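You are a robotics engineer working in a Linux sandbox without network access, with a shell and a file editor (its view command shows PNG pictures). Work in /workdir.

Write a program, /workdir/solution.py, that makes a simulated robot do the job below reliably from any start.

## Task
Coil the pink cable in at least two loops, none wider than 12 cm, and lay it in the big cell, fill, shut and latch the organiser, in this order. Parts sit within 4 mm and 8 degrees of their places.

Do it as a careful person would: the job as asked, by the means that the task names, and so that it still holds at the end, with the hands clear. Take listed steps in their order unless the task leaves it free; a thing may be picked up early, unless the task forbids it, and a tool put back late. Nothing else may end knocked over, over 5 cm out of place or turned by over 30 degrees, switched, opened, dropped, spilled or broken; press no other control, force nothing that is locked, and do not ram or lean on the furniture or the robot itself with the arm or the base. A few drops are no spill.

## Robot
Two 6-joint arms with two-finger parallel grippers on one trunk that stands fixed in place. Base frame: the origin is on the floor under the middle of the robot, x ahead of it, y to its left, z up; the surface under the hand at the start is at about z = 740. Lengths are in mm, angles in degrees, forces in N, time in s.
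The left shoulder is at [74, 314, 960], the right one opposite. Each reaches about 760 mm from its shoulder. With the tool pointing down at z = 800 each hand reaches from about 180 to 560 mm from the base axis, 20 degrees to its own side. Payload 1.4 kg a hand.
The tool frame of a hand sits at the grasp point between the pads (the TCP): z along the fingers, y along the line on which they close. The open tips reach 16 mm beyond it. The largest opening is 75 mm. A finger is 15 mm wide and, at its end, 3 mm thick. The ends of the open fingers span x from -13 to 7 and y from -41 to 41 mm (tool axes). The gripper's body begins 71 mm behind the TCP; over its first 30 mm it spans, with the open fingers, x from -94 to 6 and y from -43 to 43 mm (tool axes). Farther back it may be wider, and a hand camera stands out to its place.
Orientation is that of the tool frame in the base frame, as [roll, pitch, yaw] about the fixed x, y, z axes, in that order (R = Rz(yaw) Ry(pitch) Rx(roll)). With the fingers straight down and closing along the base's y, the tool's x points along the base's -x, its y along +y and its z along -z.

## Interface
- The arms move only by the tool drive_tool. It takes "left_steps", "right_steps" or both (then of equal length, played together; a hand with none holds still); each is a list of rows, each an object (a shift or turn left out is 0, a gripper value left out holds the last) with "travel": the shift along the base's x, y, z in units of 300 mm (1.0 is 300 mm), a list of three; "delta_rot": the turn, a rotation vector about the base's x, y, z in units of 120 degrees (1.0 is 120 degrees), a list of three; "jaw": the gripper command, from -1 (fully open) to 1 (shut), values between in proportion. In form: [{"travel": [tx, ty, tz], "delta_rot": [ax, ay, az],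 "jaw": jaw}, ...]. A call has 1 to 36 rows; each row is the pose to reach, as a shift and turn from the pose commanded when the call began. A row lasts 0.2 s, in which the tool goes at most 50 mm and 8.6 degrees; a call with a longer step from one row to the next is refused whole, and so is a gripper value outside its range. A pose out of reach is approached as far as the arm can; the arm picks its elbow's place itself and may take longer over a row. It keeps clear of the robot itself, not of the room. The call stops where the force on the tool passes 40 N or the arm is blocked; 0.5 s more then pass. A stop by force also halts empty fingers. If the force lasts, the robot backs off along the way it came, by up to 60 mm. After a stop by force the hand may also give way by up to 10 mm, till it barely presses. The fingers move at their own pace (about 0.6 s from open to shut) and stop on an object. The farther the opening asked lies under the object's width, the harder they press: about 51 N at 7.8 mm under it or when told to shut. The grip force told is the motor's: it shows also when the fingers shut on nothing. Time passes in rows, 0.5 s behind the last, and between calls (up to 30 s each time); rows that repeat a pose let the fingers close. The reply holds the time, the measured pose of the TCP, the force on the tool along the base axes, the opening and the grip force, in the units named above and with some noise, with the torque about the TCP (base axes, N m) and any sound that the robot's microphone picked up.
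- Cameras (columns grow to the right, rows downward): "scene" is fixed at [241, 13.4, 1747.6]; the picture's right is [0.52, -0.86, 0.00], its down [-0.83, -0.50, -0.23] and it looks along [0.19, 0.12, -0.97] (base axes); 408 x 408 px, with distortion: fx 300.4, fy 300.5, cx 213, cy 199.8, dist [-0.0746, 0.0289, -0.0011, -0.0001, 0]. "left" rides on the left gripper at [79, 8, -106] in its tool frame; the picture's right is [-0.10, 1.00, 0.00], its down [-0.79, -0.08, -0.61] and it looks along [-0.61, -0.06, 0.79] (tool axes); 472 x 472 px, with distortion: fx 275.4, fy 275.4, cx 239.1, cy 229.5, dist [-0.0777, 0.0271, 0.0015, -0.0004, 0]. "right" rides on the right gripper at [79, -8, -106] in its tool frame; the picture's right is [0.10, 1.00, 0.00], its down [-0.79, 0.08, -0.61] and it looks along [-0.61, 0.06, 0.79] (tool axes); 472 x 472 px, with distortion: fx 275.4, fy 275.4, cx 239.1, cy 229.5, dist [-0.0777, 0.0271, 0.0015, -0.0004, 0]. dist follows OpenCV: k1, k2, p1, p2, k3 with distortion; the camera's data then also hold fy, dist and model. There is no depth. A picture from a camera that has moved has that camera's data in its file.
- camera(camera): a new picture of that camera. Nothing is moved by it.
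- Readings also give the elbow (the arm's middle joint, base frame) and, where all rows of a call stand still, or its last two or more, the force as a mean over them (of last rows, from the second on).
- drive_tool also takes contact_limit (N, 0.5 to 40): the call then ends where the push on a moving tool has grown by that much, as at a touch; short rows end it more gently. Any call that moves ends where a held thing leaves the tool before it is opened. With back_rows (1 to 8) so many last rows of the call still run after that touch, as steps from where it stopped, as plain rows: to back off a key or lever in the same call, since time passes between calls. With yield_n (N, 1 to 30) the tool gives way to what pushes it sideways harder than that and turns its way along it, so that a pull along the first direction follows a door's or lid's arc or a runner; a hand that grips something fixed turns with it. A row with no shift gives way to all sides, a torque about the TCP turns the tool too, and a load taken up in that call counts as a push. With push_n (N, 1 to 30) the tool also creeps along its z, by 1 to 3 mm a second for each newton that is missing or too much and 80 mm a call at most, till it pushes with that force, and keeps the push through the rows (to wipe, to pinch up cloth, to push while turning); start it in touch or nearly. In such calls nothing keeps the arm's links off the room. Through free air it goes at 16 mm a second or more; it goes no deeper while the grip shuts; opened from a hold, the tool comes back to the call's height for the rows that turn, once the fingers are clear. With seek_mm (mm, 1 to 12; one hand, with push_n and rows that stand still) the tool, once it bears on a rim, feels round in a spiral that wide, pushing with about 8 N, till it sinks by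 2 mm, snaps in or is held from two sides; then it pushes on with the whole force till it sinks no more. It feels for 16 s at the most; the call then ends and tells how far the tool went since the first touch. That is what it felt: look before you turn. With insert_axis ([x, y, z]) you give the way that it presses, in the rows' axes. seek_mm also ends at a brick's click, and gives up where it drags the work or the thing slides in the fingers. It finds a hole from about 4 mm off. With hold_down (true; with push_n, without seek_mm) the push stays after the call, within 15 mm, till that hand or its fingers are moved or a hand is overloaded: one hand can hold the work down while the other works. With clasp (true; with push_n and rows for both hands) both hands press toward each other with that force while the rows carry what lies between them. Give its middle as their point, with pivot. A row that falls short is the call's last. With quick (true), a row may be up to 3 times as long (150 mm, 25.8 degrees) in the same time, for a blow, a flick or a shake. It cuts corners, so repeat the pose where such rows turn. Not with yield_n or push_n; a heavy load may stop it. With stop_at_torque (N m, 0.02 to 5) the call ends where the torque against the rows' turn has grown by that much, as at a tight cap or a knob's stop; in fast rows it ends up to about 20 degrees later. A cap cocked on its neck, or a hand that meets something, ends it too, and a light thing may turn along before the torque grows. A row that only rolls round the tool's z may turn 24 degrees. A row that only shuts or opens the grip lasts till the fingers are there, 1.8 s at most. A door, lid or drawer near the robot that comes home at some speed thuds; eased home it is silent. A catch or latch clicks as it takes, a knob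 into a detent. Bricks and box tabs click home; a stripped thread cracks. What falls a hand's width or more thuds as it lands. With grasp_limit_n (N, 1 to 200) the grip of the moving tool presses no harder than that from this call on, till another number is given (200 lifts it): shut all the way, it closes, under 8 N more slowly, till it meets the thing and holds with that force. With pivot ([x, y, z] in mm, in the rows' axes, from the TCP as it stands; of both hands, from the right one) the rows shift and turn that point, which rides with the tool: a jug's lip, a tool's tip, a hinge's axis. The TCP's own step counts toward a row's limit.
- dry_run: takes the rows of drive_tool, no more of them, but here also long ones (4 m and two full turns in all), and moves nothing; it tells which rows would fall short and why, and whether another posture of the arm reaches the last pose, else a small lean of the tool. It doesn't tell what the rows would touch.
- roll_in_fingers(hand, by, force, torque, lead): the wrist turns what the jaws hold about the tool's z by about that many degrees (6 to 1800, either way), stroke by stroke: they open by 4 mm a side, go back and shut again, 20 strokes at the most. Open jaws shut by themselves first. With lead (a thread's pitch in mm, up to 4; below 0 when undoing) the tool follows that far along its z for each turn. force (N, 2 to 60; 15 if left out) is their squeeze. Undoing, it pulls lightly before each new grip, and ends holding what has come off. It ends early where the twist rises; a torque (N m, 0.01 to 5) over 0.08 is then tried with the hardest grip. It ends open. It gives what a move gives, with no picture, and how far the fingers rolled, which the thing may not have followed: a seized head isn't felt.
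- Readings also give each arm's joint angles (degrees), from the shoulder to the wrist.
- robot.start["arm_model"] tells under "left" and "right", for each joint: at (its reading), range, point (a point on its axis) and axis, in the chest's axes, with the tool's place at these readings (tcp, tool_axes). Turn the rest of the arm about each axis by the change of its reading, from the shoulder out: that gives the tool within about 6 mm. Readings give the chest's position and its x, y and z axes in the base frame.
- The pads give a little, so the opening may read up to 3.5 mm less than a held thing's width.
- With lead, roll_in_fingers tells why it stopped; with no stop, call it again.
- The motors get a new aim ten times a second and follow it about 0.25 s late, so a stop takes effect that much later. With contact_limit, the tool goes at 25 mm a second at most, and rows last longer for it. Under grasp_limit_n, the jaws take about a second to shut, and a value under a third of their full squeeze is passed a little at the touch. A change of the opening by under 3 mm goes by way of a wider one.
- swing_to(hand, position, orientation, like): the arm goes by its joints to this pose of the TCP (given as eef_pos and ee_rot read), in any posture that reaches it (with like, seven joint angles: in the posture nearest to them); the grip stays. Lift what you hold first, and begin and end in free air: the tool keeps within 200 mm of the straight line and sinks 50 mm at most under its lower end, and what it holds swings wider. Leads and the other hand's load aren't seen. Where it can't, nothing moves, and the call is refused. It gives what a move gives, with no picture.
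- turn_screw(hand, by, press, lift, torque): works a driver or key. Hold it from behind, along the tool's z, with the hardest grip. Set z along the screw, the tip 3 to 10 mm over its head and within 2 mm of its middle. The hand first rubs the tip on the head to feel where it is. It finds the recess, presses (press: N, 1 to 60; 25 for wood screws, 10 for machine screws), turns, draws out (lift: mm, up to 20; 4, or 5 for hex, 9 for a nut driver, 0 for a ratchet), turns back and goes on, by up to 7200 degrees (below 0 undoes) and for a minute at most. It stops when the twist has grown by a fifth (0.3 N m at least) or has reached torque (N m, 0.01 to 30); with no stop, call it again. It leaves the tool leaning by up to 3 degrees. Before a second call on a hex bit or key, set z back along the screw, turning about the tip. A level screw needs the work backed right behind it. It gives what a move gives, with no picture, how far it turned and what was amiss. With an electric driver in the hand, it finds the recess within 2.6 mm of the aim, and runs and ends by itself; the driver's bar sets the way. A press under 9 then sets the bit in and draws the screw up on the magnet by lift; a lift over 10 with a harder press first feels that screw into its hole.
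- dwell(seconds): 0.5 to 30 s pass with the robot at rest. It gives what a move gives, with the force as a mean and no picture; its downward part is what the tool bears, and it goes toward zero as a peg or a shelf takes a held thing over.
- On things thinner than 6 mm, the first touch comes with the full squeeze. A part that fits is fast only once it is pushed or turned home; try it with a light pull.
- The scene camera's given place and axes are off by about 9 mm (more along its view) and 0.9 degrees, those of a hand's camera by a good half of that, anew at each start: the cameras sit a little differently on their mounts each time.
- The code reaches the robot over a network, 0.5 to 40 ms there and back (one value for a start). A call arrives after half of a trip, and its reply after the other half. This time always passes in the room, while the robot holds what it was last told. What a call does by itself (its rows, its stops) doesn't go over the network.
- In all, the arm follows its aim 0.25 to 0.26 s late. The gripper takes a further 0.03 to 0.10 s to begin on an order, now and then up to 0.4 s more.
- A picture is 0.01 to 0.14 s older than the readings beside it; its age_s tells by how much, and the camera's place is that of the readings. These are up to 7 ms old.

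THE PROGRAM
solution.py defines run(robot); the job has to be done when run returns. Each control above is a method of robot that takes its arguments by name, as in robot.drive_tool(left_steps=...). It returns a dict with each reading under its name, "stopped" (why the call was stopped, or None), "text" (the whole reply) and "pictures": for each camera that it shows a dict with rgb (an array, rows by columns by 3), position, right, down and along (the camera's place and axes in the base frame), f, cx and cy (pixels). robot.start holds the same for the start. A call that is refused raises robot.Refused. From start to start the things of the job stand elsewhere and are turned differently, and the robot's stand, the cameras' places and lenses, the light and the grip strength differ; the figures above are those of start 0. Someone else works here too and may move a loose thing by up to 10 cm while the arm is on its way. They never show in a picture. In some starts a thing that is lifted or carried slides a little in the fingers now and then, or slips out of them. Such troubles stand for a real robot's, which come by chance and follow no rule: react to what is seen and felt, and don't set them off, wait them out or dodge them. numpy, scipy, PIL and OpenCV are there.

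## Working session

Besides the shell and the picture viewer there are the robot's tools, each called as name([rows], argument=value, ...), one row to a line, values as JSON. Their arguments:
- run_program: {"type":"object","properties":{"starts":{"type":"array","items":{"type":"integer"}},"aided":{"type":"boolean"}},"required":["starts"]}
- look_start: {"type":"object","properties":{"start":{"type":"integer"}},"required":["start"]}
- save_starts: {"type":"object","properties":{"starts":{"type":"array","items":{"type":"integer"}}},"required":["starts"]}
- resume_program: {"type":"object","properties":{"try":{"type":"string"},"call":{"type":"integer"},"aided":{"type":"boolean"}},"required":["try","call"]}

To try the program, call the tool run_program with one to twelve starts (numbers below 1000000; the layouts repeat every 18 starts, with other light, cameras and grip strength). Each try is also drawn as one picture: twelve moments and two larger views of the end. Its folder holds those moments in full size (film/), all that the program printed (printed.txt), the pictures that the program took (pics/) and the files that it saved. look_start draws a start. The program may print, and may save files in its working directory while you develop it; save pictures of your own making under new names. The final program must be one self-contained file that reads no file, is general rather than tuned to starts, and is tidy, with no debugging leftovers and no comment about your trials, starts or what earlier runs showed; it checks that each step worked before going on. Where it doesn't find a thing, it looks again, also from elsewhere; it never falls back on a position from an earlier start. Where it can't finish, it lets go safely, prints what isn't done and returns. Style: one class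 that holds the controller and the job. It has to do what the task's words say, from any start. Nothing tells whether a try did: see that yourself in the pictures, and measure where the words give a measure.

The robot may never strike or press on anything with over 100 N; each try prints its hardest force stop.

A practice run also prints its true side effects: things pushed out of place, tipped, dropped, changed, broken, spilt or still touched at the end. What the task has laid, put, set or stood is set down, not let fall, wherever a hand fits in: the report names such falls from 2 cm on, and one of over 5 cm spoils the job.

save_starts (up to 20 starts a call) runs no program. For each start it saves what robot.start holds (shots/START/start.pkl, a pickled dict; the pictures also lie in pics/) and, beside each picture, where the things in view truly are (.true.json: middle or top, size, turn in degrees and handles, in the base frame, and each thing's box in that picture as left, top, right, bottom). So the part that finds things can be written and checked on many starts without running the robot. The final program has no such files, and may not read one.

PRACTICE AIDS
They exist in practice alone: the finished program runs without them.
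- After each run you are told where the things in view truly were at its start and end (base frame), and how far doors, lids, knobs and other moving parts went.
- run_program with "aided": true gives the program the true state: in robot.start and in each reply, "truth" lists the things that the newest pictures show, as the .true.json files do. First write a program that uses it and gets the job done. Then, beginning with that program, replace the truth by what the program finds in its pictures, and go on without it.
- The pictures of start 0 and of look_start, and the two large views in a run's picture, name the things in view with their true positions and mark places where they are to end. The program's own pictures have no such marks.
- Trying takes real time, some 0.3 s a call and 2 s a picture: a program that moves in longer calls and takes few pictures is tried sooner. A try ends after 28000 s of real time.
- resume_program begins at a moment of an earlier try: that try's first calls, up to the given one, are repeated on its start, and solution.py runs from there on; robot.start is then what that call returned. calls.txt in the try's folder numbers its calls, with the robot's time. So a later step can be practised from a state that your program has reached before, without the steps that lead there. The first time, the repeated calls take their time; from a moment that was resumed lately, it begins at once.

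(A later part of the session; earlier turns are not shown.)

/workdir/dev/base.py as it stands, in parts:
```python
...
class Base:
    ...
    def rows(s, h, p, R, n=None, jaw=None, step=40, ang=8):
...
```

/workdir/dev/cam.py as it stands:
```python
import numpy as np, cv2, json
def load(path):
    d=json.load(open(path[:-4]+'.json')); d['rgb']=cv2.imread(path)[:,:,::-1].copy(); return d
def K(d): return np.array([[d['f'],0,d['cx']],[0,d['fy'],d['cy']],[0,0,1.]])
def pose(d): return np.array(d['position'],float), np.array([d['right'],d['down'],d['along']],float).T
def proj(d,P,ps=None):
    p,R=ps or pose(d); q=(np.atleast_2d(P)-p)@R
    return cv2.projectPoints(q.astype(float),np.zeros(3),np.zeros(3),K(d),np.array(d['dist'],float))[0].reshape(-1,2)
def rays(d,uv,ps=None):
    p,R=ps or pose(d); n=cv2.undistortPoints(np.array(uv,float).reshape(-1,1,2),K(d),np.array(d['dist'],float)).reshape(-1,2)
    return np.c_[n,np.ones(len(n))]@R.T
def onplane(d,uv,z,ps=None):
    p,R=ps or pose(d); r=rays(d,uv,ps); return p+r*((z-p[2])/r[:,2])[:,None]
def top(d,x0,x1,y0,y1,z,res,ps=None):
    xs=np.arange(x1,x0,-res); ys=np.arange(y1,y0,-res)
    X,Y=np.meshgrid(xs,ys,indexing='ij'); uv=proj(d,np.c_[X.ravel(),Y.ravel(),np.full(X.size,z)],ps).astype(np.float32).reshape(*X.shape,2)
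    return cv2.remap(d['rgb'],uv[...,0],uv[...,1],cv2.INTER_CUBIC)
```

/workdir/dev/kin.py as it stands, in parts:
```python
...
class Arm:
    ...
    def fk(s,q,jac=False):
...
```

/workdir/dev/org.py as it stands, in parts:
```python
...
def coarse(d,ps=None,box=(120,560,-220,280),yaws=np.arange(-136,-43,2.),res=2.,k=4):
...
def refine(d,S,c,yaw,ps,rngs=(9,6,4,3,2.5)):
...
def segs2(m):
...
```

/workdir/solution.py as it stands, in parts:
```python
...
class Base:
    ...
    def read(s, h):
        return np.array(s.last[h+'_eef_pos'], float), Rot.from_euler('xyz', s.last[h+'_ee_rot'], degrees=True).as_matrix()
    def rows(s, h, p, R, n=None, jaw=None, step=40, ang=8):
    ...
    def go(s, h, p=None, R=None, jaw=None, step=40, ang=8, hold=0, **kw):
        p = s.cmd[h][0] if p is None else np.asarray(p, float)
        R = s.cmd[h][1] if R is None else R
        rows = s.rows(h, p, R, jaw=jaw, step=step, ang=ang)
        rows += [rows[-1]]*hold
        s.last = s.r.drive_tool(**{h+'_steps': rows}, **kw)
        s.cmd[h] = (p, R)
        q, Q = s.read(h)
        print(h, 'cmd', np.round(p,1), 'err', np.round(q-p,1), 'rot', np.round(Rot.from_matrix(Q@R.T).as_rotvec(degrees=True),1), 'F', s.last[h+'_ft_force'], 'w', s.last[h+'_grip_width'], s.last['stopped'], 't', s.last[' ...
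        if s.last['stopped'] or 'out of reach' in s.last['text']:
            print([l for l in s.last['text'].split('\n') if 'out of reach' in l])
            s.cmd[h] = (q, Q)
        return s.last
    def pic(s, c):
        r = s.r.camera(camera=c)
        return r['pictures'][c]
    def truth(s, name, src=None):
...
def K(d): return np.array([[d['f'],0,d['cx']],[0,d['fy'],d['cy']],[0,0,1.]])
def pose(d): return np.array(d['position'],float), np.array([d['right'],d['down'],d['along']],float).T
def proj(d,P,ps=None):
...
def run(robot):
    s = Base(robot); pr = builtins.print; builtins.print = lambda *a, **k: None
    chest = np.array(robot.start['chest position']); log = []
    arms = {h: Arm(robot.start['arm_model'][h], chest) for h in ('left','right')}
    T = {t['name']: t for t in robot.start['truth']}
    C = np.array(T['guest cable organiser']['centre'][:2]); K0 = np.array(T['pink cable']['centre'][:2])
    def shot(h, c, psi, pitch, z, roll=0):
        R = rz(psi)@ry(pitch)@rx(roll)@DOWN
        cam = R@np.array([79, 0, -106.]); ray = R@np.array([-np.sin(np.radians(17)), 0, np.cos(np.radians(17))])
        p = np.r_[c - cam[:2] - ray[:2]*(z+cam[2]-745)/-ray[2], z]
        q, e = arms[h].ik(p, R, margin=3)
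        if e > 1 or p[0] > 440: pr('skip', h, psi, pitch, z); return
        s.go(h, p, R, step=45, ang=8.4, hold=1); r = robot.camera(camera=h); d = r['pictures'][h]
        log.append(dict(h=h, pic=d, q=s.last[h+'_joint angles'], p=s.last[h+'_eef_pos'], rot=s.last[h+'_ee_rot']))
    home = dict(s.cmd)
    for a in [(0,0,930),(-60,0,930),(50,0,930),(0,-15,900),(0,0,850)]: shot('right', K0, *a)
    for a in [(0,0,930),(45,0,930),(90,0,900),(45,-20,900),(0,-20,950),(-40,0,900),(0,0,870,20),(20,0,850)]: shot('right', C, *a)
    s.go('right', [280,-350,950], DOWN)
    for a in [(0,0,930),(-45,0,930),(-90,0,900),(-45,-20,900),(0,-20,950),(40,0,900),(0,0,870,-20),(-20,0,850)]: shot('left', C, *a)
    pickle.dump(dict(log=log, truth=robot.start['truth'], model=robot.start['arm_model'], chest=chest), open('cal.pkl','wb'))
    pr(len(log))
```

```bash
cd /workdir; cat > /tmp/r.py <<'E'
import sys,pickle,time; sys.path.insert(0,'dev')
from cam import *; from org import *; from kin import *
m,cur=pickle.load(open('v/poses2.pkl','rb'))
np.set_printoptions(suppress=True,linewidth=200)
for st,h in ((5,'left'),(13,'left'),(2,'left'),(13,'right'),(2,'right'),(5,'right')):
    D=pickle.load(open(f'runs/013_start{st}/cal.pkl','rb')); arm=Arm(D['model'][h],D['chest']); rows=[]
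    for (s,k),(ps,n,o) in cur.items():
        l=D['log'][k] if s==st else None
        if s!=st or l['h']!=h or np.median(np.abs(o[4]))>0.36: continue
        q=np.array(l['q'])[[0,1,3,4,5,6]]; p1,R1,J,P=arm.fk(q,True); p,R=pose(l['pic']); A=J[3:].T/150
        Rt=Rot.from_euler('xyz',l['rot'],degrees=True).as_matrix()
        Jq=np.vstack([np.cross(A,p-P).T*np.pi/180,A.T]); Jc=np.block([[Rt,np.zeros((3,3))],[np.zeros((3,3)),Rt]])
        e=np.r_[ps[0]-p,Rot.from_matrix(ps[1]@R.T).as_rotvec(degrees=True)]
        rows.append((np.hstack([Jq,Jc]),e,np.linalg.norm(p1-l['p']),k))
    w=np.array([1/1.5]*3+[1/.3]*3); pr=1/np.array([2]*6+[3]*3+[.5]*3)
    A=np.vstack([r[0]*w[:,None] for r in rows]+[np.diag(pr)]); b=np.concatenate([r[1]*w for r in rows]+[np.zeros(12)])
    x=np.linalg.lstsq(A,b,rcond=None)[0]; print(st,h,np.round(x,1),'fk err',np.round(max(r[2] for r in rows),1))
    for r in rows: print('   ',r[3],np.round(r[1]-r[0]@x,1))
print(D['model']['right'])
E
time python /tmp/r.py
```

```text
5 left [ 0.5 -0.5  1.1 -1.9  0.9  0.   4.4 -0.3 -1.6  0.  -0.2  0. ] fk err 0.5
    13 [ 0.2 -0.5  0.4  0.1  0.   0.2]
    14 [ 0.5 -0.4 -0.4  0.1  0.1  0.2]
    15 [ 0.4  0.  -0.7  0.1  0.1  0.2]
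    16 [-1.2 -0.5 -0.2  0.3 -0.3 -0.2]
    18 [-1.  -0.2  0.7 -0.  -0.  -0.1]
    19 [-1.1  0.4  0.8 -0.1 -0.4 -0.2]
    20 [ 0.8  0.4 -0.4 -0.1  0.   0.2]
13 left [-1.6  1.7 -1.6  1.4 -2.6 -4.5 -2.1  1.   3.5  0.4 -0.5  0.2] fk err 0.6
    8 [ 0.8  1.4  0.1 -0.1 -0.1 -0. ]
    9 [ 0.6  0.4 -0.2  0.1 -0.1  0.2]
    10 [ 0.1  0.6 -0.5 -0.   0.1  0.1]
    11 [ 0.   0.7 -3.  -0.1  0.1 -0.3]
    13 [-0.4 -0.1  0.7  0.2 -0.1 -0.2]
    14 [ 0.9 -2.3  1.3  0.1  0.3 -0.2]
    15 [ 1.1 -0.4  1.3  0.  -0.1  0.1]
2 left [ 0.1  1.  -0.9  0.4  1.  -3.5  4.4 -1.9 -1.3 -0.5 -0.2  0.4] fk err 0.6
    9 [ 1.2 -0.8  0.2  0.1 -0.   0.1]
    10 [ 1.4 -0.2  0.4  0.1  0.1  0.1]
    11 [ 1.3  1.1 -0.4 -0.   0.1  0.1]
    12 [-0.8  0.2 -1.6 -0.1 -0.1 -0.4]
    13 [-0.4  0.9 -0.6  0.2  0.   0.1]
    14 [-0.4 -1.   0.7  0.  -0.1 -0.1]
    15 [-0.7 -1.4  0.8  0.   0.  -0.3]
    16 [ 0.9 -0.4  0.9 -0.1 -0.   0.1]
13 right [-1.6  1.3 -1.1  3.3 -1.8  1.8 -1.8 -0.6 -1.3  0.3  0.   0.2] fk err 0.7
    0 [ 1.6  1.5 -0.5  0.1 -0.3  0.1]
    6 [-0.7 -1.6 -1.4  0.   0.1 -0.1]
    7 [ 0.  -0.7  1.8 -0.2  0.2 -0.1]
2 right [-0.2  1.4 -2.2  2.4  1.5 -2.2 -6.   5.   2.2  0.   0.1 -0.4] fk err 0.6
    5 [-0.5  0.3 -0.1  0.   0.1  0.1]
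    6 [ 1.5 -0.8 -0.6 -0.1 -0.  -0. ]
    8 [ 0.5  1.2  1.1 -0.1  0.   0.1]
5 right [ -0.    2.3  -2.3   2.5   1.3  -2.1 -11.1   1.9  -1.7   0.1  -0.3  -0.2] fk err 0.5
    2 [-0.4  1.7 -0.9  0.   0.1 -0.1]
    5 [ 1.7 -0.9  1.4 -0.2 -0.1  0.2]
{'at': [25.97, 7.07, 0.0, 90.23, 82.38, 89.65, 26.02], 'range': [[-148.0, 173.0], [-88.0, 118.0], [0.0, 0.0], [2.0, 175.0], [-88.0, 88.0], [2.0, 178.0], [-118.0, 118.0]], 'point': [[60.0, -300.0, -40.9], [78.0, -291.2, 0.0], [78.0, -291.2, 0.0], [107.2, -277.0, 262.0], [332.5, -167.2, 290.3], [368.4, -149.8, 216.6], [333.0, -166.8, 181.0]], 'axis': [[0.0, 0.0, 1.0], [-0.438, 0.899, 0.0], [0.0, 0.0, 0.0], [-0.438, 0.899, 0.0], [-0.438, 0.899, 0.0], [-0.899, -0.438, -0.0055], [0.0022, 0.0079, -1.0]], 'slides': [False, False, False, False, False, False, False], 'tcp': [289.3, -165.7, 50.0], 'tool_axes': [[-1.0, 0.0007, -0.0022], [0.0007, 1.0, 0.0079], [0.0022, 0.0079, -1.0]]}
real	0m0.438s
user	0m0.573s
sys	0m0.052s
```

```bash
cd /workdir
cat > /tmp/r.py <<'E'
import sys,pickle,json; sys.path.insert(0,'dev')
from cam import *
ims=[]
for k in range(18):
    d=load(f'shots/{k}/pics/000_scene.png'); im=top(d,0,800,-760,760,740,5)[:,:,::-1].copy(); im=cv2.convertScaleAbs(im,alpha=100/np.median(im[im>0]))
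    for x in (200,400,600): cv2.line(im,(0,(800-x)//5),(303,(800-x)//5),(0,255,0),1) if x==200 else None
    for y in (-500,500): cv2.line(im,((760-y)//5,0),((760-y)//5,160),(0,255,0),1)
    cv2.putText(im,str(k),(3,14),0,.5,(0,255,255)); ims.append(im)
while len(ims)%5: ims.append(ims[0]*0)
cv2.imwrite('v/a.png',np.vstack([np.hstack(ims[i:i+5]) for i in range(0,20,5)]))
E
python /tmp/r.py
```

```text
(no output)
```

View /workdir/v/a.png

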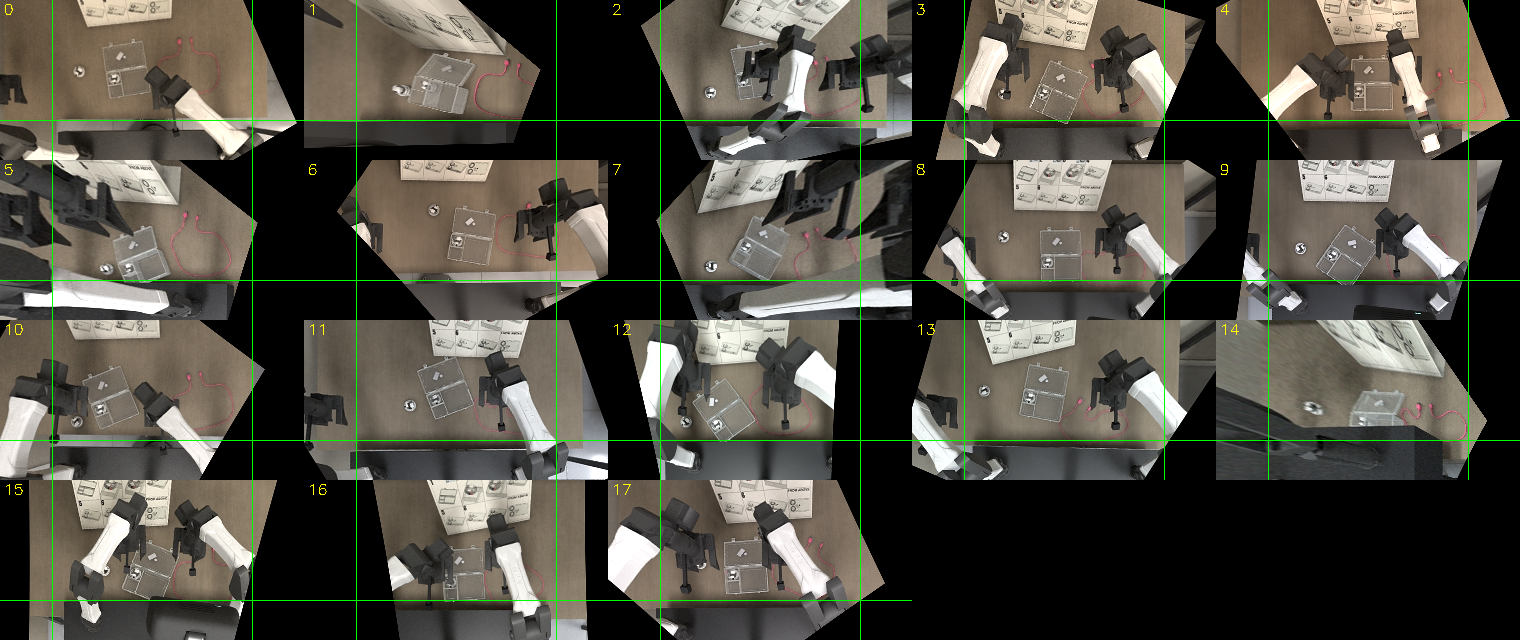

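```bash
cd /workdir; cat > /tmp/r.py <<'E'
import sys,pickle,json; sys.path.insert(0,'dev')
from cam import *
m,cur=pickle.load(open('v/poses2.pkl','rb')); D=pickle.load(open('runs/013_start5/cal.pkl','rb'))
for k,uv in ((13,[(0,83),(400,22)]),(15,[(10,0),(136,249)]),(18,[(230,0),(465,170)])):
    ps=cur[5,k][0]; r=rays(D['log'][k]['pic'],uv,ps)
    print(k,np.round(ps[0]),[[int(ps[0][0]+q[0]*(z-ps[0][2])/q[2]) for z in (740,800,850,900)] for q in r])
import glob
for k in range(18):
    T=json.load(open(f'shots/{k}/pics/000_scene.true.json'))['things']; S=pickle.load(open(f'shots/{k}/start.pkl','rb'))
    A={}
    for c in ('scene','left','right'):
        for t in json.load(open(f'shots/{k}/pics/000_{c}.true.json'))['things']:
            if t['name']=='strapped white cable' and t['centre'][2]>751: continue
            A[t['name']]=t
    f=lambda n:(*map(int,A[n].get('centre',A[n].get('top'))[:2]),int(A[n].get('yaw',0))) if n in A else None
    print(k,'cell',f('big cell'),'wh',f('strapped white cable'),'W',f('wide pink plug'),'S',f('small pink plug'),'leaf',f('leaflet'),'cab',np.int32(np.array(A['pink cable']['corners'])[:,:2].min(0)) if 'pink cable' in A else None)
E
python /tmp/r.py
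```

```text
13 [ 148.   31. 1037.] [[177, 171, 166, 161], [171, 166, 162, 158]]
15 [ 248.  107. 1009.] [[83, 120, 150, 181], [98, 131, 159, 187]]
18 [ 166.  -23. 1005.] [[163, 164, 164, 164], [140, 146, 151, 155]]
0 cell (400, 96, -81) wh (454, 375, -124) W (600, -125, -85) S None leaf None cab [ 348 -305]
1 cell (299, 6, -104) wh (335, 234, -178) W (483, -261, -102) S (470, -319, -102) leaf (631, -44, -94) cab [ 215 -397]
2 cell (382, 11, -81) wh (335, 274, -89) W (490, -249, -68) S (512, -305, -68) leaf (709, -5, -105) cab [ 229 -484]
3 cell (265, 21, -114) wh (334, 297, -69) W (473, -145, -63) S (500, -199, -63) leaf (677, 85, -100) cab [ 213 -396]
4 cell (332, -38, -90) wh (431, 209, 94) W (448, -336, -74) S (464, -394, -74) leaf (710, -20, -85) cab [ 187 -554]
5 cell (258, -6, -67) wh (244, 220, -149) W (523, -162, -103) S (509, -220, -103) leaf (679, 81, -93) cab [ 221 -388]
6 cell (322, -91, -100) wh (527, 115, 58) W (545, -359, -122) S (513, -410, -122) leaf None cab [ 300 -497]
7 cell (289, 10, -118) wh (271, 245, -178) W (431, -223, -62) S (459, -276, -62) leaf (670, 129, -79) cab [ 171 -476]
8 cell (295, -10, -89) wh (456, 313, -127) W (427, -209, -94) S (423, -269, -94) leaf (688, 48, -91) cab [ 228 -385]
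9 cell (240, 100, -124) wh (355, 325, 33) W (451, -177, -70) S None leaf None cab [ 190 -409]
10 cell (355, 145, -67) wh (280, 367, 134) W (511, -184, -74) S (527, -242, -75) leaf None cab [ 251 -401]
11 cell (419, -26, -69) wh (382, 204, -165) W (417, -241, -120) S (387, -293, -120) leaf (721, -126, -91) cab [ 243 -428]
12 cell (292, 122, -55) wh (278, 376, -138) W (509, -24, -112) S (487, -80, -112) leaf (663, 99, -87) cab [ 215 -246]
13 cell (363, 90, -100) wh (439, 411, 117) W (401, -70, -127) S (364, -117, -127) leaf None cab [ 243 -302]
14 cell (257, -89, -94) wh (378, 288, 118) W (380, -243, -87) S (384, -303, -87) leaf (657, -172, -100) cab [ 224 -463]
15 cell (261, 31, -111) wh (340, 268, -114) W (454, -205, -94) S (450, -265, -94) leaf (650, 174, -87) cab [ 203 -357]
16 cell (277, -73, -86) wh (394, 203, 96) W (461, -178, -107) S (443, -235, -107) leaf (674, -143, -79) cab [ 188 -433]
17 cell (306, 34, -86) wh (389, 298, 56) W (501, -244, -113) S (478, -299, -113) leaf (694, -37, -86) cab [ 218 -356]
```

```bash
cd /workdir
cat > dev/job.py <<'E'
"""Coil the pink cable, pack the cable organiser, shut it and latch it."""
import cv2
import numpy as np
from scipy import ndimage as ndi
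from scipy.spatial.transform import Rotation

HANDS = ('left', 'right')
SIDE = {'left': 1, 'right': -1}
JOINTS = [0, 1, 3, 4, 5, 6]         # the joints that move, among the seven readings
TABLE = 740.0
RIM = 767.0                         # top of the organiser's walls
TIP = 16.0                          # the fingertips reach this far beyond the TCP
CAMERA = np.array([79.0, 0.0, -106.0])
HINGE = 66.0                        # behind the middle of the big cell
LID_OPEN = 188.4


def turn(axis, degrees):
    """Rotation matrix about 'x', 'y', 'z' or a unit vector."""
    axis = np.eye(3)['xyz'.index(axis)] if isinstance(axis, str) else np.asarray(axis, float)
    x, y, z = axis
    cross = np.array([[0, -z, y], [z, 0, -x], [-y, x, 0]])
    angle = np.radians(degrees)
    return np.eye(3) + np.sin(angle) * cross + (1 - np.cos(angle)) * cross @ cross


def spin(vector):
    """Rotation matrix of a rotation vector in degrees."""
    return Rotation.from_rotvec(vector, degrees=True).as_matrix()


def twist(matrix):
    """Rotation vector, in degrees, of a rotation matrix."""
    return Rotation.from_matrix(matrix).as_rotvec(degrees=True)


def facing(yaw, lean=0.0, roll=0.0):
    """Tool axes with the fingers down, the camera behind them as seen along yaw, and the tips leaning ahead."""
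    return turn('z', yaw) @ turn('y', -lean) @ turn('x', roll) @ np.diag([-1.0, 1.0, -1.0])


def heading(degrees):
    return np.array([np.cos(np.radians(degrees)), np.sin(np.radians(degrees))])


def bearing(vector):
    return np.degrees(np.arctan2(vector[1], vector[0]))


def wrap(degrees):
    return (degrees + 180.0) % 360.0 - 180.0


def lid_point(along, depth, angle=LID_OPEN):
    """(back, height) of a point of the lid, `along` from the hinge and `depth` outside its rim."""
    c, s = heading(angle)
    return HINGE - along * c + depth * s, RIM + along * s + depth * c


def organiser_lines():
    """Bright lines of the open organiser as (left, back, height) from the middle of the big cell."""
    def frame(right, left, near, far):
        near, far = np.array(near, float), np.array(far, float)
        trim = 4 * (far - near) / np.linalg.norm(far - near)
        return [((right + 4, *near), (left - 4, *near)), ((right + 4, *far), (left - 4, *far)),
                ((right, *(near + trim)), (right, *(far - trim))), ((left, *(near + trim)), (left, *(far - trim)))]
    lines = frame(-67, 133.5, (-63, RIM), (63, RIM))
    lines += [((66.9, -61, 766.2), (66.9, 61, 766.2)), ((69, 0, 766.2), (131.5, 0, 766.2))]
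    lines += frame(-54.9, 121.6, (-50.6, 741.2), (50.6, 741.2))
    lines += frame(-67, 133.2, lid_point(2.2, 0.9), lid_point(127.4, 0.9))
    lines += frame(-54.9, 121.6, lid_point(12.5, 7), lid_point(116.5, 7))
    return np.array(lines, float)


LINES = organiser_lines()
RIM_LINES, BODY_LINES = 6, 10       # how many of the lines belong to the rim, and to the body


class Job:
    """The controller of the two arms and the job that they do."""

    class Failed(Exception):
        """A step could not be finished."""

    def __init__(self, robot):
        self.robot = robot
        self.reply = robot.start
        chest = np.array(robot.start['chest position'], float)
        self.arm = {}
        for hand in HANDS:
            model = robot.start['arm_model'][hand]
            axes = np.array(model['axis'], float)[JOINTS]
            self.arm[hand] = dict(
                at=np.array(model['at'], float)[JOINTS], range=np.array(model['range'], float)[JOINTS],
                points=np.array(model['point'], float)[JOINTS] + chest,
                axes=axes / np.linalg.norm(axes, axis=1)[:, None], tcp=np.array(model['tcp'], float) + chest,
                tool=Rotation.from_matrix(np.array(model['tool_axes'], float).T).as_matrix())
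        self.error = {hand: np.zeros(12) for hand in HANDS}     # joint offsets; camera shift and turn on its mount
        self.command = {hand: self.reading(hand) for hand in HANDS}
        self.target = dict(self.command)
        self.box = None                                         # x, y of the big cell and the heading of its back

    # ---------------------------------------------------------------- kinematics

    def chain(self, hand, angles):
        """Tool pose at these joint angles, with a point on each joint's axis and that axis."""
        arm = self.arm[hand]
        rot, shift, points, axes = np.eye(3), np.zeros(3), [], []
        for point, axis, change in zip(arm['points'], arm['axes'], angles - arm['at']):
            points.append(rot @ point + shift)
            axes.append(rot @ axis)
            step = turn(axis, change)
            shift = rot @ (point - step @ point) + shift
            rot = rot @ step
        return rot @ arm['tcp'] + shift, rot @ arm['tool'], np.array(points), np.array(axes)

    def solve(self, hand, pos, rot, margin=2.0):
        """Joint readings that truly put the tool at this pose, or None."""
        arm, offset = self.arm[hand], self.error[hand][:6]
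        low, high = arm['range'][:, 0] + margin, arm['range'][:, 1] - margin
        base = bearing(pos[:2] - arm['points'][0, :2]) * arm['axes'][0, 2]
        wrist = wrap(bearing(-rot[:2, 0]) - base * arm['axes'][0, 2]) * np.sign(arm['axes'][5, 2])
        angles = np.clip([base, 25, 95, 55, 90, wrist], low, high)
        for _ in range(50):
            p, r, points, axes = self.chain(hand, angles + offset)
            miss = np.r_[pos - p, np.radians(twist(rot @ r.T)) * 150]
            size = np.linalg.norm(miss)
            if size < 0.1:
                return angles
            jac = np.vstack([np.cross(axes, p - points).T, axes.T * 150])
            step = np.linalg.solve(jac.T @ jac + 25 * np.eye(6), jac.T @ miss * min(1, 100 / size))
            angles = np.clip(angles + np.degrees(step), low, high)
        return None

    def reachable(self, hand, pos, rot, margin=4.0):
        """Whether the arm reaches this pose with the hand clear of the robot's platform."""
        parts = pos + np.array([CAMERA, CAMERA + [15, 0, -20], [-94, 43, -85], [-94, -43, -85], [0, 43, -85],
                                [0, -43, -85], [-120, 0, -150]]) @ rot.T
        if np.any((parts[:, 0] < 188) & (parts[:, 2] < 915)):
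            return False
        return self.solve(hand, np.asarray(pos, float), rot, margin) is not None

    def angles(self, hand):
        return np.array(self.reply[hand + '_joint angles'], float)[JOINTS]

    def reading(self, hand):
        return (np.array(self.reply[hand + '_eef_pos'], float),
                Rotation.from_euler('xyz', self.reply[hand + '_ee_rot'], degrees=True).as_matrix())

    def corrected(self, hand, angles, pos, rot):
        """Where something on the hand truly is that is read at this pose."""
        p0, r0, _, _ = self.chain(hand, angles)
        p1, r1, _, _ = self.chain(hand, angles + self.error[hand][:6])
        fix = r1 @ r0.T
        return p1 + fix @ (pos - p0), fix @ rot

    def pose(self, hand):
        return self.corrected(hand, self.angles(hand), *self.reading(hand))

    def opening(self, hand):
        return self.reply[hand + '_grip_width']

    # ---------------------------------------------------------------- motion

    def drive(self, goals, step=45.0, angle=8.4, jaw=None, hold=0, **options):
        """Take the hands along straight lines to true poses {hand: (position, axes)}; False if they fell short."""
        plan, count = {}, 1
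        for hand, (pos, rot) in goals.items():
            pos = np.array(pos, float)
            angles = self.solve(hand, pos, rot, 0.5)
            if angles is None:
                raise self.Failed(f'the {hand} hand cannot reach {np.round(pos)}')
            p, r, _, _ = self.chain(hand, angles)
            shift, swing = p - self.command[hand][0], twist(r @ self.command[hand][1].T)
            size = np.linalg.norm(swing)
            if size > 100 and swing[2] * (angles[0] - self.angles(hand)[0] + (angles[5] - self.angles(hand)[5])
                                          * np.sign(self.arm[hand]['axes'][5, 2])) < 0:
                swing = swing * (size - 360) / size     # the wrist has to go the long way round
            plan[hand] = shift, swing
            count = max(count, np.linalg.norm(shift) / step, np.linalg.norm(swing) / angle)
            self.target[hand] = pos, rot
        count = int(np.ceil(count))
        shares = np.r_[np.arange(1, count + 1), np.full(hold, count)] / count
        done = 0.0
        for first in range(0, len(shares), 36):
            part = shares[first:first + 36] - done
            rows = {}
            for hand, (shift, swing) in plan.items():
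                rows[hand + '_steps'] = [dict(travel=list(shift * s / 300), delta_rot=list(swing * s / 120))
                                         for s in part]
                if jaw is not None:
                    rows[hand + '_steps'][0]['jaw'] = float(np.clip(1 - jaw / 37.5, -1, 1))
                p, r = self.command[hand]
                self.command[hand] = p + shift * part[-1], spin(swing * part[-1]) @ r
            self.reply = self.robot.drive_tool(**rows, **options)
            done += part[-1]
            lost = any(np.linalg.norm(self.reading(hand)[0] - self.command[hand][0]) > 35 for hand in plan)
            if self.reply['stopped'] or 'out of reach' in self.reply['text'] or lost:
                self.note('short:', self.reply['stopped'], self.reply['text'][:260])
                for hand in plan:
                    self.command[hand] = self.reading(hand)
                    self.target[hand] = self.pose(hand)
                return False
        return True

    def move(self, hand, pos=None, rot=None, **options):
        pos = self.target[hand][0] if pos is None else pos
        rot = self.target[hand][1] if rot is None else rot
        return self.drive({hand: (pos, rot)}, **options)

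    def grip(self, hand, width, hold=0, **options):
        """Open to this width; 0 shuts the fingers with their full squeeze."""
        return self.move(hand, jaw=width, hold=hold, **options)

    def park(self, hand):
        """Take a hand up and out to its own side."""
        pos, rot = self.pose(hand)
        if pos[2] < 880:
            self.rise(hand, 890)
        self.move(hand, [280, 440 * SIDE[hand], 950], facing(10 * SIDE[hand]))

    def rise(self, hand, height):
        """Go straight up, as near to this height as the arm reaches."""
        pos, rot = self.target[hand]
        for z in np.arange(height, pos[2], -15.0):
            if self.solve(hand, np.r_[pos[:2], z], rot) is not None:
                return self.move(hand, np.r_[pos[:2], z])
        return False

    def note(self, *words):
        print(round(self.reply['t'], 1), *words)

    # ---------------------------------------------------------------- pictures

    def picture(self, hand):
        """A picture of a hand's camera with the joint readings that go with it."""
        self.reply = {**self.reply, **self.robot.camera(camera=hand)}
        shot = self.reply['pictures'][hand]
        rgb = np.asarray(shot['rgb'], np.float32)
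        return dict(hand=hand, rgb=rgb, angles=self.angles(hand), dist=np.array(shot['dist'], float),
                    focal=np.array([shot['f'], shot['fy']]), middle=np.array([shot['cx'], shot['cy']]),
                    pos=np.array(shot['position'], float),
                    rot=np.array([shot['right'], shot['down'], shot['along']], float).T,
                    bright=np.log(cv2.GaussianBlur(0.6 * rgb[..., 2] + 0.4 * rgb[..., 1], (0, 0), 0.7) + 25))

    def camera(self, view):
        """True place and axes of the camera that took a view."""
        hand, error = view['hand'], self.error[view['hand']]
        pos, rot = self.corrected(hand, view['angles'], view['pos'], view['rot'])
        tool = self.chain(hand, view['angles'] + error[:6])[1]
        return pos + tool @ error[6:9], spin(tool @ error[9:]) @ rot

    def project(self, view, points, camera=None):
        """Pixels of points in the base frame; those out of sight land outside the picture."""
        pos, rot = camera or self.camera(view)
        local = (np.asarray(points, float) - pos) @ rot
        x, y = (local[..., k] / np.maximum(local[..., 2], 1e-3) for k in (0, 1))
        r2 = np.minimum(x * x + y * y, 3.0)
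        k1, k2, p1, p2, k3 = view['dist']
        radial = 1 + r2 * (k1 + r2 * (k2 + r2 * k3))
        bent = np.stack([x * radial + 2 * p1 * x * y + p2 * (r2 + 2 * x * x),
                         y * radial + 2 * p2 * x * y + p1 * (r2 + 2 * y * y)], -1)
        return np.where((r2 < 3.0)[..., None], bent * view['focal'] + view['middle'], -99.0)

    def overhead(self, view, layer, centre, half, height, yaw=0.0, cell=1.0, fill=0.0):
        """A layer of a view on a level plane: rows run along yaw, columns to the left of it."""
        rows, cols = (np.arange(-(n // cell), n // cell + 1) * cell for n in np.broadcast_to(half, 2))
        flat = centre[:2] + rows[:, None, None] * heading(yaw) + cols[None, :, None] * heading(yaw + 90)
        pixels = self.project(view, np.dstack([flat, np.full(flat.shape[:2], height)])).astype(np.float32)
        return cv2.remap(layer, pixels[..., 0], pixels[..., 1], cv2.INTER_LINEAR, borderValue=fill)

    def aim(self, hand, point, yaw=0.0, lean=0.0, roll=0.0, height=920.0):
        """A reachable pose, leaning more if need be, whose camera has the point in the clear part of its picture."""
        for extra in (0, 10, 20, 30, 40):
            rot = facing(yaw, lean + extra, roll)
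            eye, ray = rot @ CAMERA, rot @ np.array([-0.28, 0.0, 0.96])
            pos = np.r_[point[:2] - eye[:2] + ray[:2] * (height + eye[2] - TABLE) / ray[2], height]
            if (pos + rot @ [-130, 0, -130])[0] < 570 and self.reachable(hand, pos, rot):
                return pos, rot
        return None

    def look(self, hand, point, **how):
        """A picture of a place on the table, or None if the hand cannot take it that way."""
        goal = self.aim(hand, np.asarray(point, float), **how)
        if goal is None or not self.move(hand, *goal, jaw=75, hold=1):
            return None
        return self.picture(hand)

    def radial(self, hand, point):
        """Heading from the arm's first axis to a point."""
        return bearing(np.asarray(point)[:2] - self.arm[hand]['points'][0, :2])

    # ---------------------------------------------------------------- the organiser and the calibration

    def placed(self, points, box=None):
        """Base-frame place of (left, back, height) points of the organiser."""
        box = self.box if box is None else box
        points = np.asarray(points, float)
        flat = box[:2] + points[..., :1] * heading(box[2] + 90) + points[..., 1:2] * heading(box[2])
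        return np.concatenate([flat, points[..., 2:]], -1)

    def spot_box(self, view, centre=(330, 20), half=330, yaws=np.arange(-50, 51, 2.0)):
        """Score and pose of the best match of the organiser's rim in a view."""
        centre, best = np.array(centre, float), (0.0, None)
        for yaw in yaws:
            top = self.overhead(view, view['bright'], centre, half, RIM, yaw, 2.0, np.nan)
            ridges = []
            for axis in (0, 1):
                ridge = np.nan_to_num(top - np.maximum(np.roll(top, 2, axis), np.roll(top, -2, axis)))
                ridge = ndi.uniform_filter1d(np.clip(ridge, -0.03, 0.08), 7, 1 - axis)
                ridges.append(ndi.maximum_filter1d(ridge, 3, axis).clip(0))
            score = 0
            for a, b in LINES[:RIM_LINES, :, 1::-1]:
                axis, length = int(a[0] != b[0]), int(np.linalg.norm(b - a) / 2)
                line = ndi.uniform_filter1d(ridges[axis], length, 1 - axis) * length
                score = score + np.roll(line, -np.round((a + b) / 4).astype(int), (0, 1))
            if score.max() > best[0]:
                back, left = (np.array(np.unravel_index(score.argmax(), score.shape)) - half // 2) * 2.0
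                best = score.max(), np.r_[centre + back * heading(yaw) + left * heading(yaw + 90), yaw]
        return best

    def edges(self, view, box, lines, reach):
        """Points on the organiser's lines, each with the nearest bright ridge in the view and the normal there."""
        counts = (np.linalg.norm(lines[:, 1] - lines[:, 0], axis=1) / 4).astype(int)
        points = np.vstack([np.linspace(a, b, n) for (a, b), n in zip(lines, counts)])
        ahead = points + np.repeat((lines[:, 1] - lines[:, 0]) / counts[:, None], counts, 0)
        pixels = self.project(view, self.placed(points, box))
        along = self.project(view, self.placed(ahead, box)) - pixels
        along /= np.linalg.norm(along, axis=1)[:, None] + 1e-9
        normal = np.c_[-along[:, 1], along[:, 0]]
        offsets = np.arange(-reach - 3, reach + 3.1, 0.5)
        across = pixels[:, None] + offsets[:, None] * normal[:, None]
        profile = np.mean([ndi.map_coordinates(view['bright'], (across + k * along[:, None]).T[::-1], order=1,
                                               cval=np.nan).T for k in (-2, 0, 2)], 0)
        flanks = profile[:, :-12], profile[:, 12:]
        ridge = np.nan_to_num(profile[:, 6:-6] - 0.6 * np.maximum(*flanks) - 0.4 * np.minimum(*flanks))
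        offsets = offsets[6:-6]
        peak = (ridge * np.exp(-0.5 * (offsets / reach) ** 2)).argmax(1)
        inner = np.clip(peak, 1, len(offsets) - 2)
        before, top, after = (ridge[np.arange(len(ridge)), inner + k] for k in (-1, 0, 1))
        offset = offsets[inner] + np.clip(0.25 * (before - after) / np.minimum(before - 2 * top + after, -1e-6), -.5, .5)
        good = (top > 0.04) & (peak == inner)
        return points[good], (pixels + offset[:, None] * normal)[good], normal[good]

    def edge_terms(self, view, box, found):
        """Distances of found edges from the model's, and their slopes for the arm's errors and the box's pose."""
        points, pixels, normal = found
        hand, (pos, rot) = view['hand'], self.camera(view)
        world = self.placed(points, box)
        now = self.project(view, world, (pos, rot))
        slope = np.stack([((self.project(view, world + 0.1 * e, (pos, rot)) - now) * normal).sum(1) / 0.1
                          for e in np.eye(3)], 1)
        _, tool, pivots, axes = self.chain(hand, view['angles'] + self.error[hand][:6])

        def about(pivot, axis):
            return np.radians((np.cross(axis, world - pivot) * slope).sum(1))
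        arm = np.c_[np.transpose([-about(p, a) for p, a in zip(pivots, axes)]), -slope @ tool,
                    np.transpose([-about(pos, a) for a in tool.T])]
        return ((pixels - now) * normal).sum(1), arm, np.c_[slope[:, :2], about(np.r_[box[:2], 0], [0, 0, 1])]

    def calibrate(self, views):
        """Fit both arms' joint offsets and camera mounts, and the organiser's pose, to its lines in the views."""
        self.box = np.median([view['box'] for view in views], 0)
        prior = np.r_[np.tile([2.0] * 5 + [3.0] + [3.5] * 3 + [0.5] * 3, 2), 100, 100, 100] ** -2.0
        for first, (count, reach) in enumerate(((RIM_LINES, 6), (RIM_LINES, 8), (RIM_LINES, 5), (None, 5), (None, 3.5),
                                                (None, 2.5), (None, 2.5))):
            found = [self.edges(view, self.box if first else view['box'], LINES[:count], reach) for view in views]
            for scale in (4, 1, 0.4) if first else (100, 10, 3, 1):
                normal = np.diag(prior)
                pull = -prior * np.r_[self.error['left'], self.error['right'], 0, 0, 0]
                for view, edges in zip(views, found):
                    miss, arm, box = self.edge_terms(view, self.box, edges)
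                    jac = np.zeros((len(miss), 27))
                    jac[:, 12 * HANDS.index(view['hand']):][:, :12], jac[:, 24:] = arm, box
                    weighted = jac.T * 0.25 / (1 + (miss / (scale * reach / 2)) ** 2)
                    normal, pull = normal + weighted @ jac, pull + weighted @ miss
                    view['fit'] = int((np.abs(miss) < 1).sum())
                step = np.linalg.solve(normal, pull)
                self.error = {hand: self.error[hand] + step[12 * k:12 * k + 12] for k, hand in enumerate(HANDS)}
                self.box = self.box + step[24:]

    def survey(self):
        """Find the organiser and calibrate both arms on it."""
        for hand in sorted(HANDS, key=lambda h: -SIDE[h] * self.pose(h)[0][1]):
            self.park(hand)
        views, box = [], None
        for hand in HANDS:
            side = SIDE[hand]
            for point in ((340, 70), (340, -60), (340, 200), (450, 50)) if box is None else ():
                view = self.look(hand, point, lean=10, height=960)
                score, found = self.spot_box(view) if view else (0, None)
                if score > 15:
                    box = found
                    break
            if box is None:
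                self.park(hand)
                continue
            middle = self.placed([30, 25, TABLE], box)
            for swing, lean, roll, height in ((70, 0, 0, 930), (45, 20, 0, 940), (20, 0, 18, 890), (0, 0, 0, 870),
                                              (-10, 25, 0, 900), (-45, 0, -12, 910), (-70, 0, 0, 930)):
                view = self.look(hand, middle, yaw=self.radial(hand, middle) + side * swing, lean=lean,
                                 roll=side * roll, height=height)
                if view:
                    score, view['box'] = self.spot_box(view, box[:2], 210, box[2] + np.arange(-14, 15, 2.0))
                    self.note(hand, swing, round(score, 1), view['box'])
                    if score > 11:
                        views.append(view)
            self.park(hand)
        if any(sum(view['hand'] == hand for view in views) < 3 for hand in HANDS):
            raise self.Failed('the organiser was not found')
        self.calibrate(views)
        self.target = {hand: self.pose(hand) for hand in HANDS}
        self.note('box', self.box, [view['fit'] for view in views], self.error)
        return views

    # ---------------------------------------------------------------- the pink cable

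    @staticmethod
    def pink(view):
        r, g, b = view['rgb'].transpose(2, 0, 1)
        return 3 * (r + 0.5 * b - 1.5 * g) / (r + g + b + 30)
E
cat > dev/t_grip.py <<'E'

import pickle
def run(robot):
    np.set_printoptions(precision=1, suppress=True, linewidth=200)
    s = Job(robot); views = s.survey()
    pickle.dump(dict(views=views, error=s.error, box=s.box, start={k: v for k, v in robot.start.items() if k != 'pictures'}), open('cal.pkl', 'wb'))
    T = {t['name']: t for t in robot.start['truth']}; print('true', T['big cell']['top'], T['big cell']['yaw']+90)
    c = np.array(T['pink cable']['centre'][:2]); c[0] = 320
    for k, (w, z, push) in enumerate(((25, 753, 0), (25, 750, 0), (25, 756, 0), (50, 753, 0), (50, 757, 2), (25, 757, 2), (50, 750, 0), (25, 745, 0))):
        v = s.look('right', c, height=920)
        M = s.overhead(v, s.pink(v), c, 200, 742) > 0.5
        P = np.argwhere(M) - 200 + c; P = P[(P[:, 0] > 285) & (P[:, 0] < 400)]
        g = P[np.argmin(P[:, 1] + 3*np.abs(P[:, 0] - 310 - 10*k))]; Q = P[np.linalg.norm(P - g, axis=1) < 12]; g = Q.mean(0)
        yaw = (bearing(np.linalg.svd(Q - g)[2][0]) + 90) % 180 - 90; R = facing(yaw)
        g = g + heading(yaw + 90) * (w/2 - 10) * (-1)**k
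        s.move('right', [*g, 785], R, jaw=w); s.move('right', [*g, z], R, step=15, hold=1)
        out = lambda t: print('   ', t, s.pose('right')[0] - [*g, 0], twist(s.pose('right')[1] @ R.T), s.reply['right_ft_force'], s.opening('right'))
        print(k, w, z, push, g, yaw); out('down')
        if push:
            s.move('right', hold=2, push_n=push); out('push'); s.grip('right', 0, hold=4, push_n=push); s.command['right'] = s.reading('right')
        else: s.grip('right', 0)
        out('shut')
        if k in (0, 4): s.picture('right'); print(s.reply['text'][:0])
        s.move('right', [*g, 775]); out('up')
        s.move('right', [*g, 760]); s.grip('right', 20); s.move('right', [*g, 800])
    print(' '*1500)
E
cat dev/job.py dev/t_grip.py > solution.py
```

```text
(no output)
```

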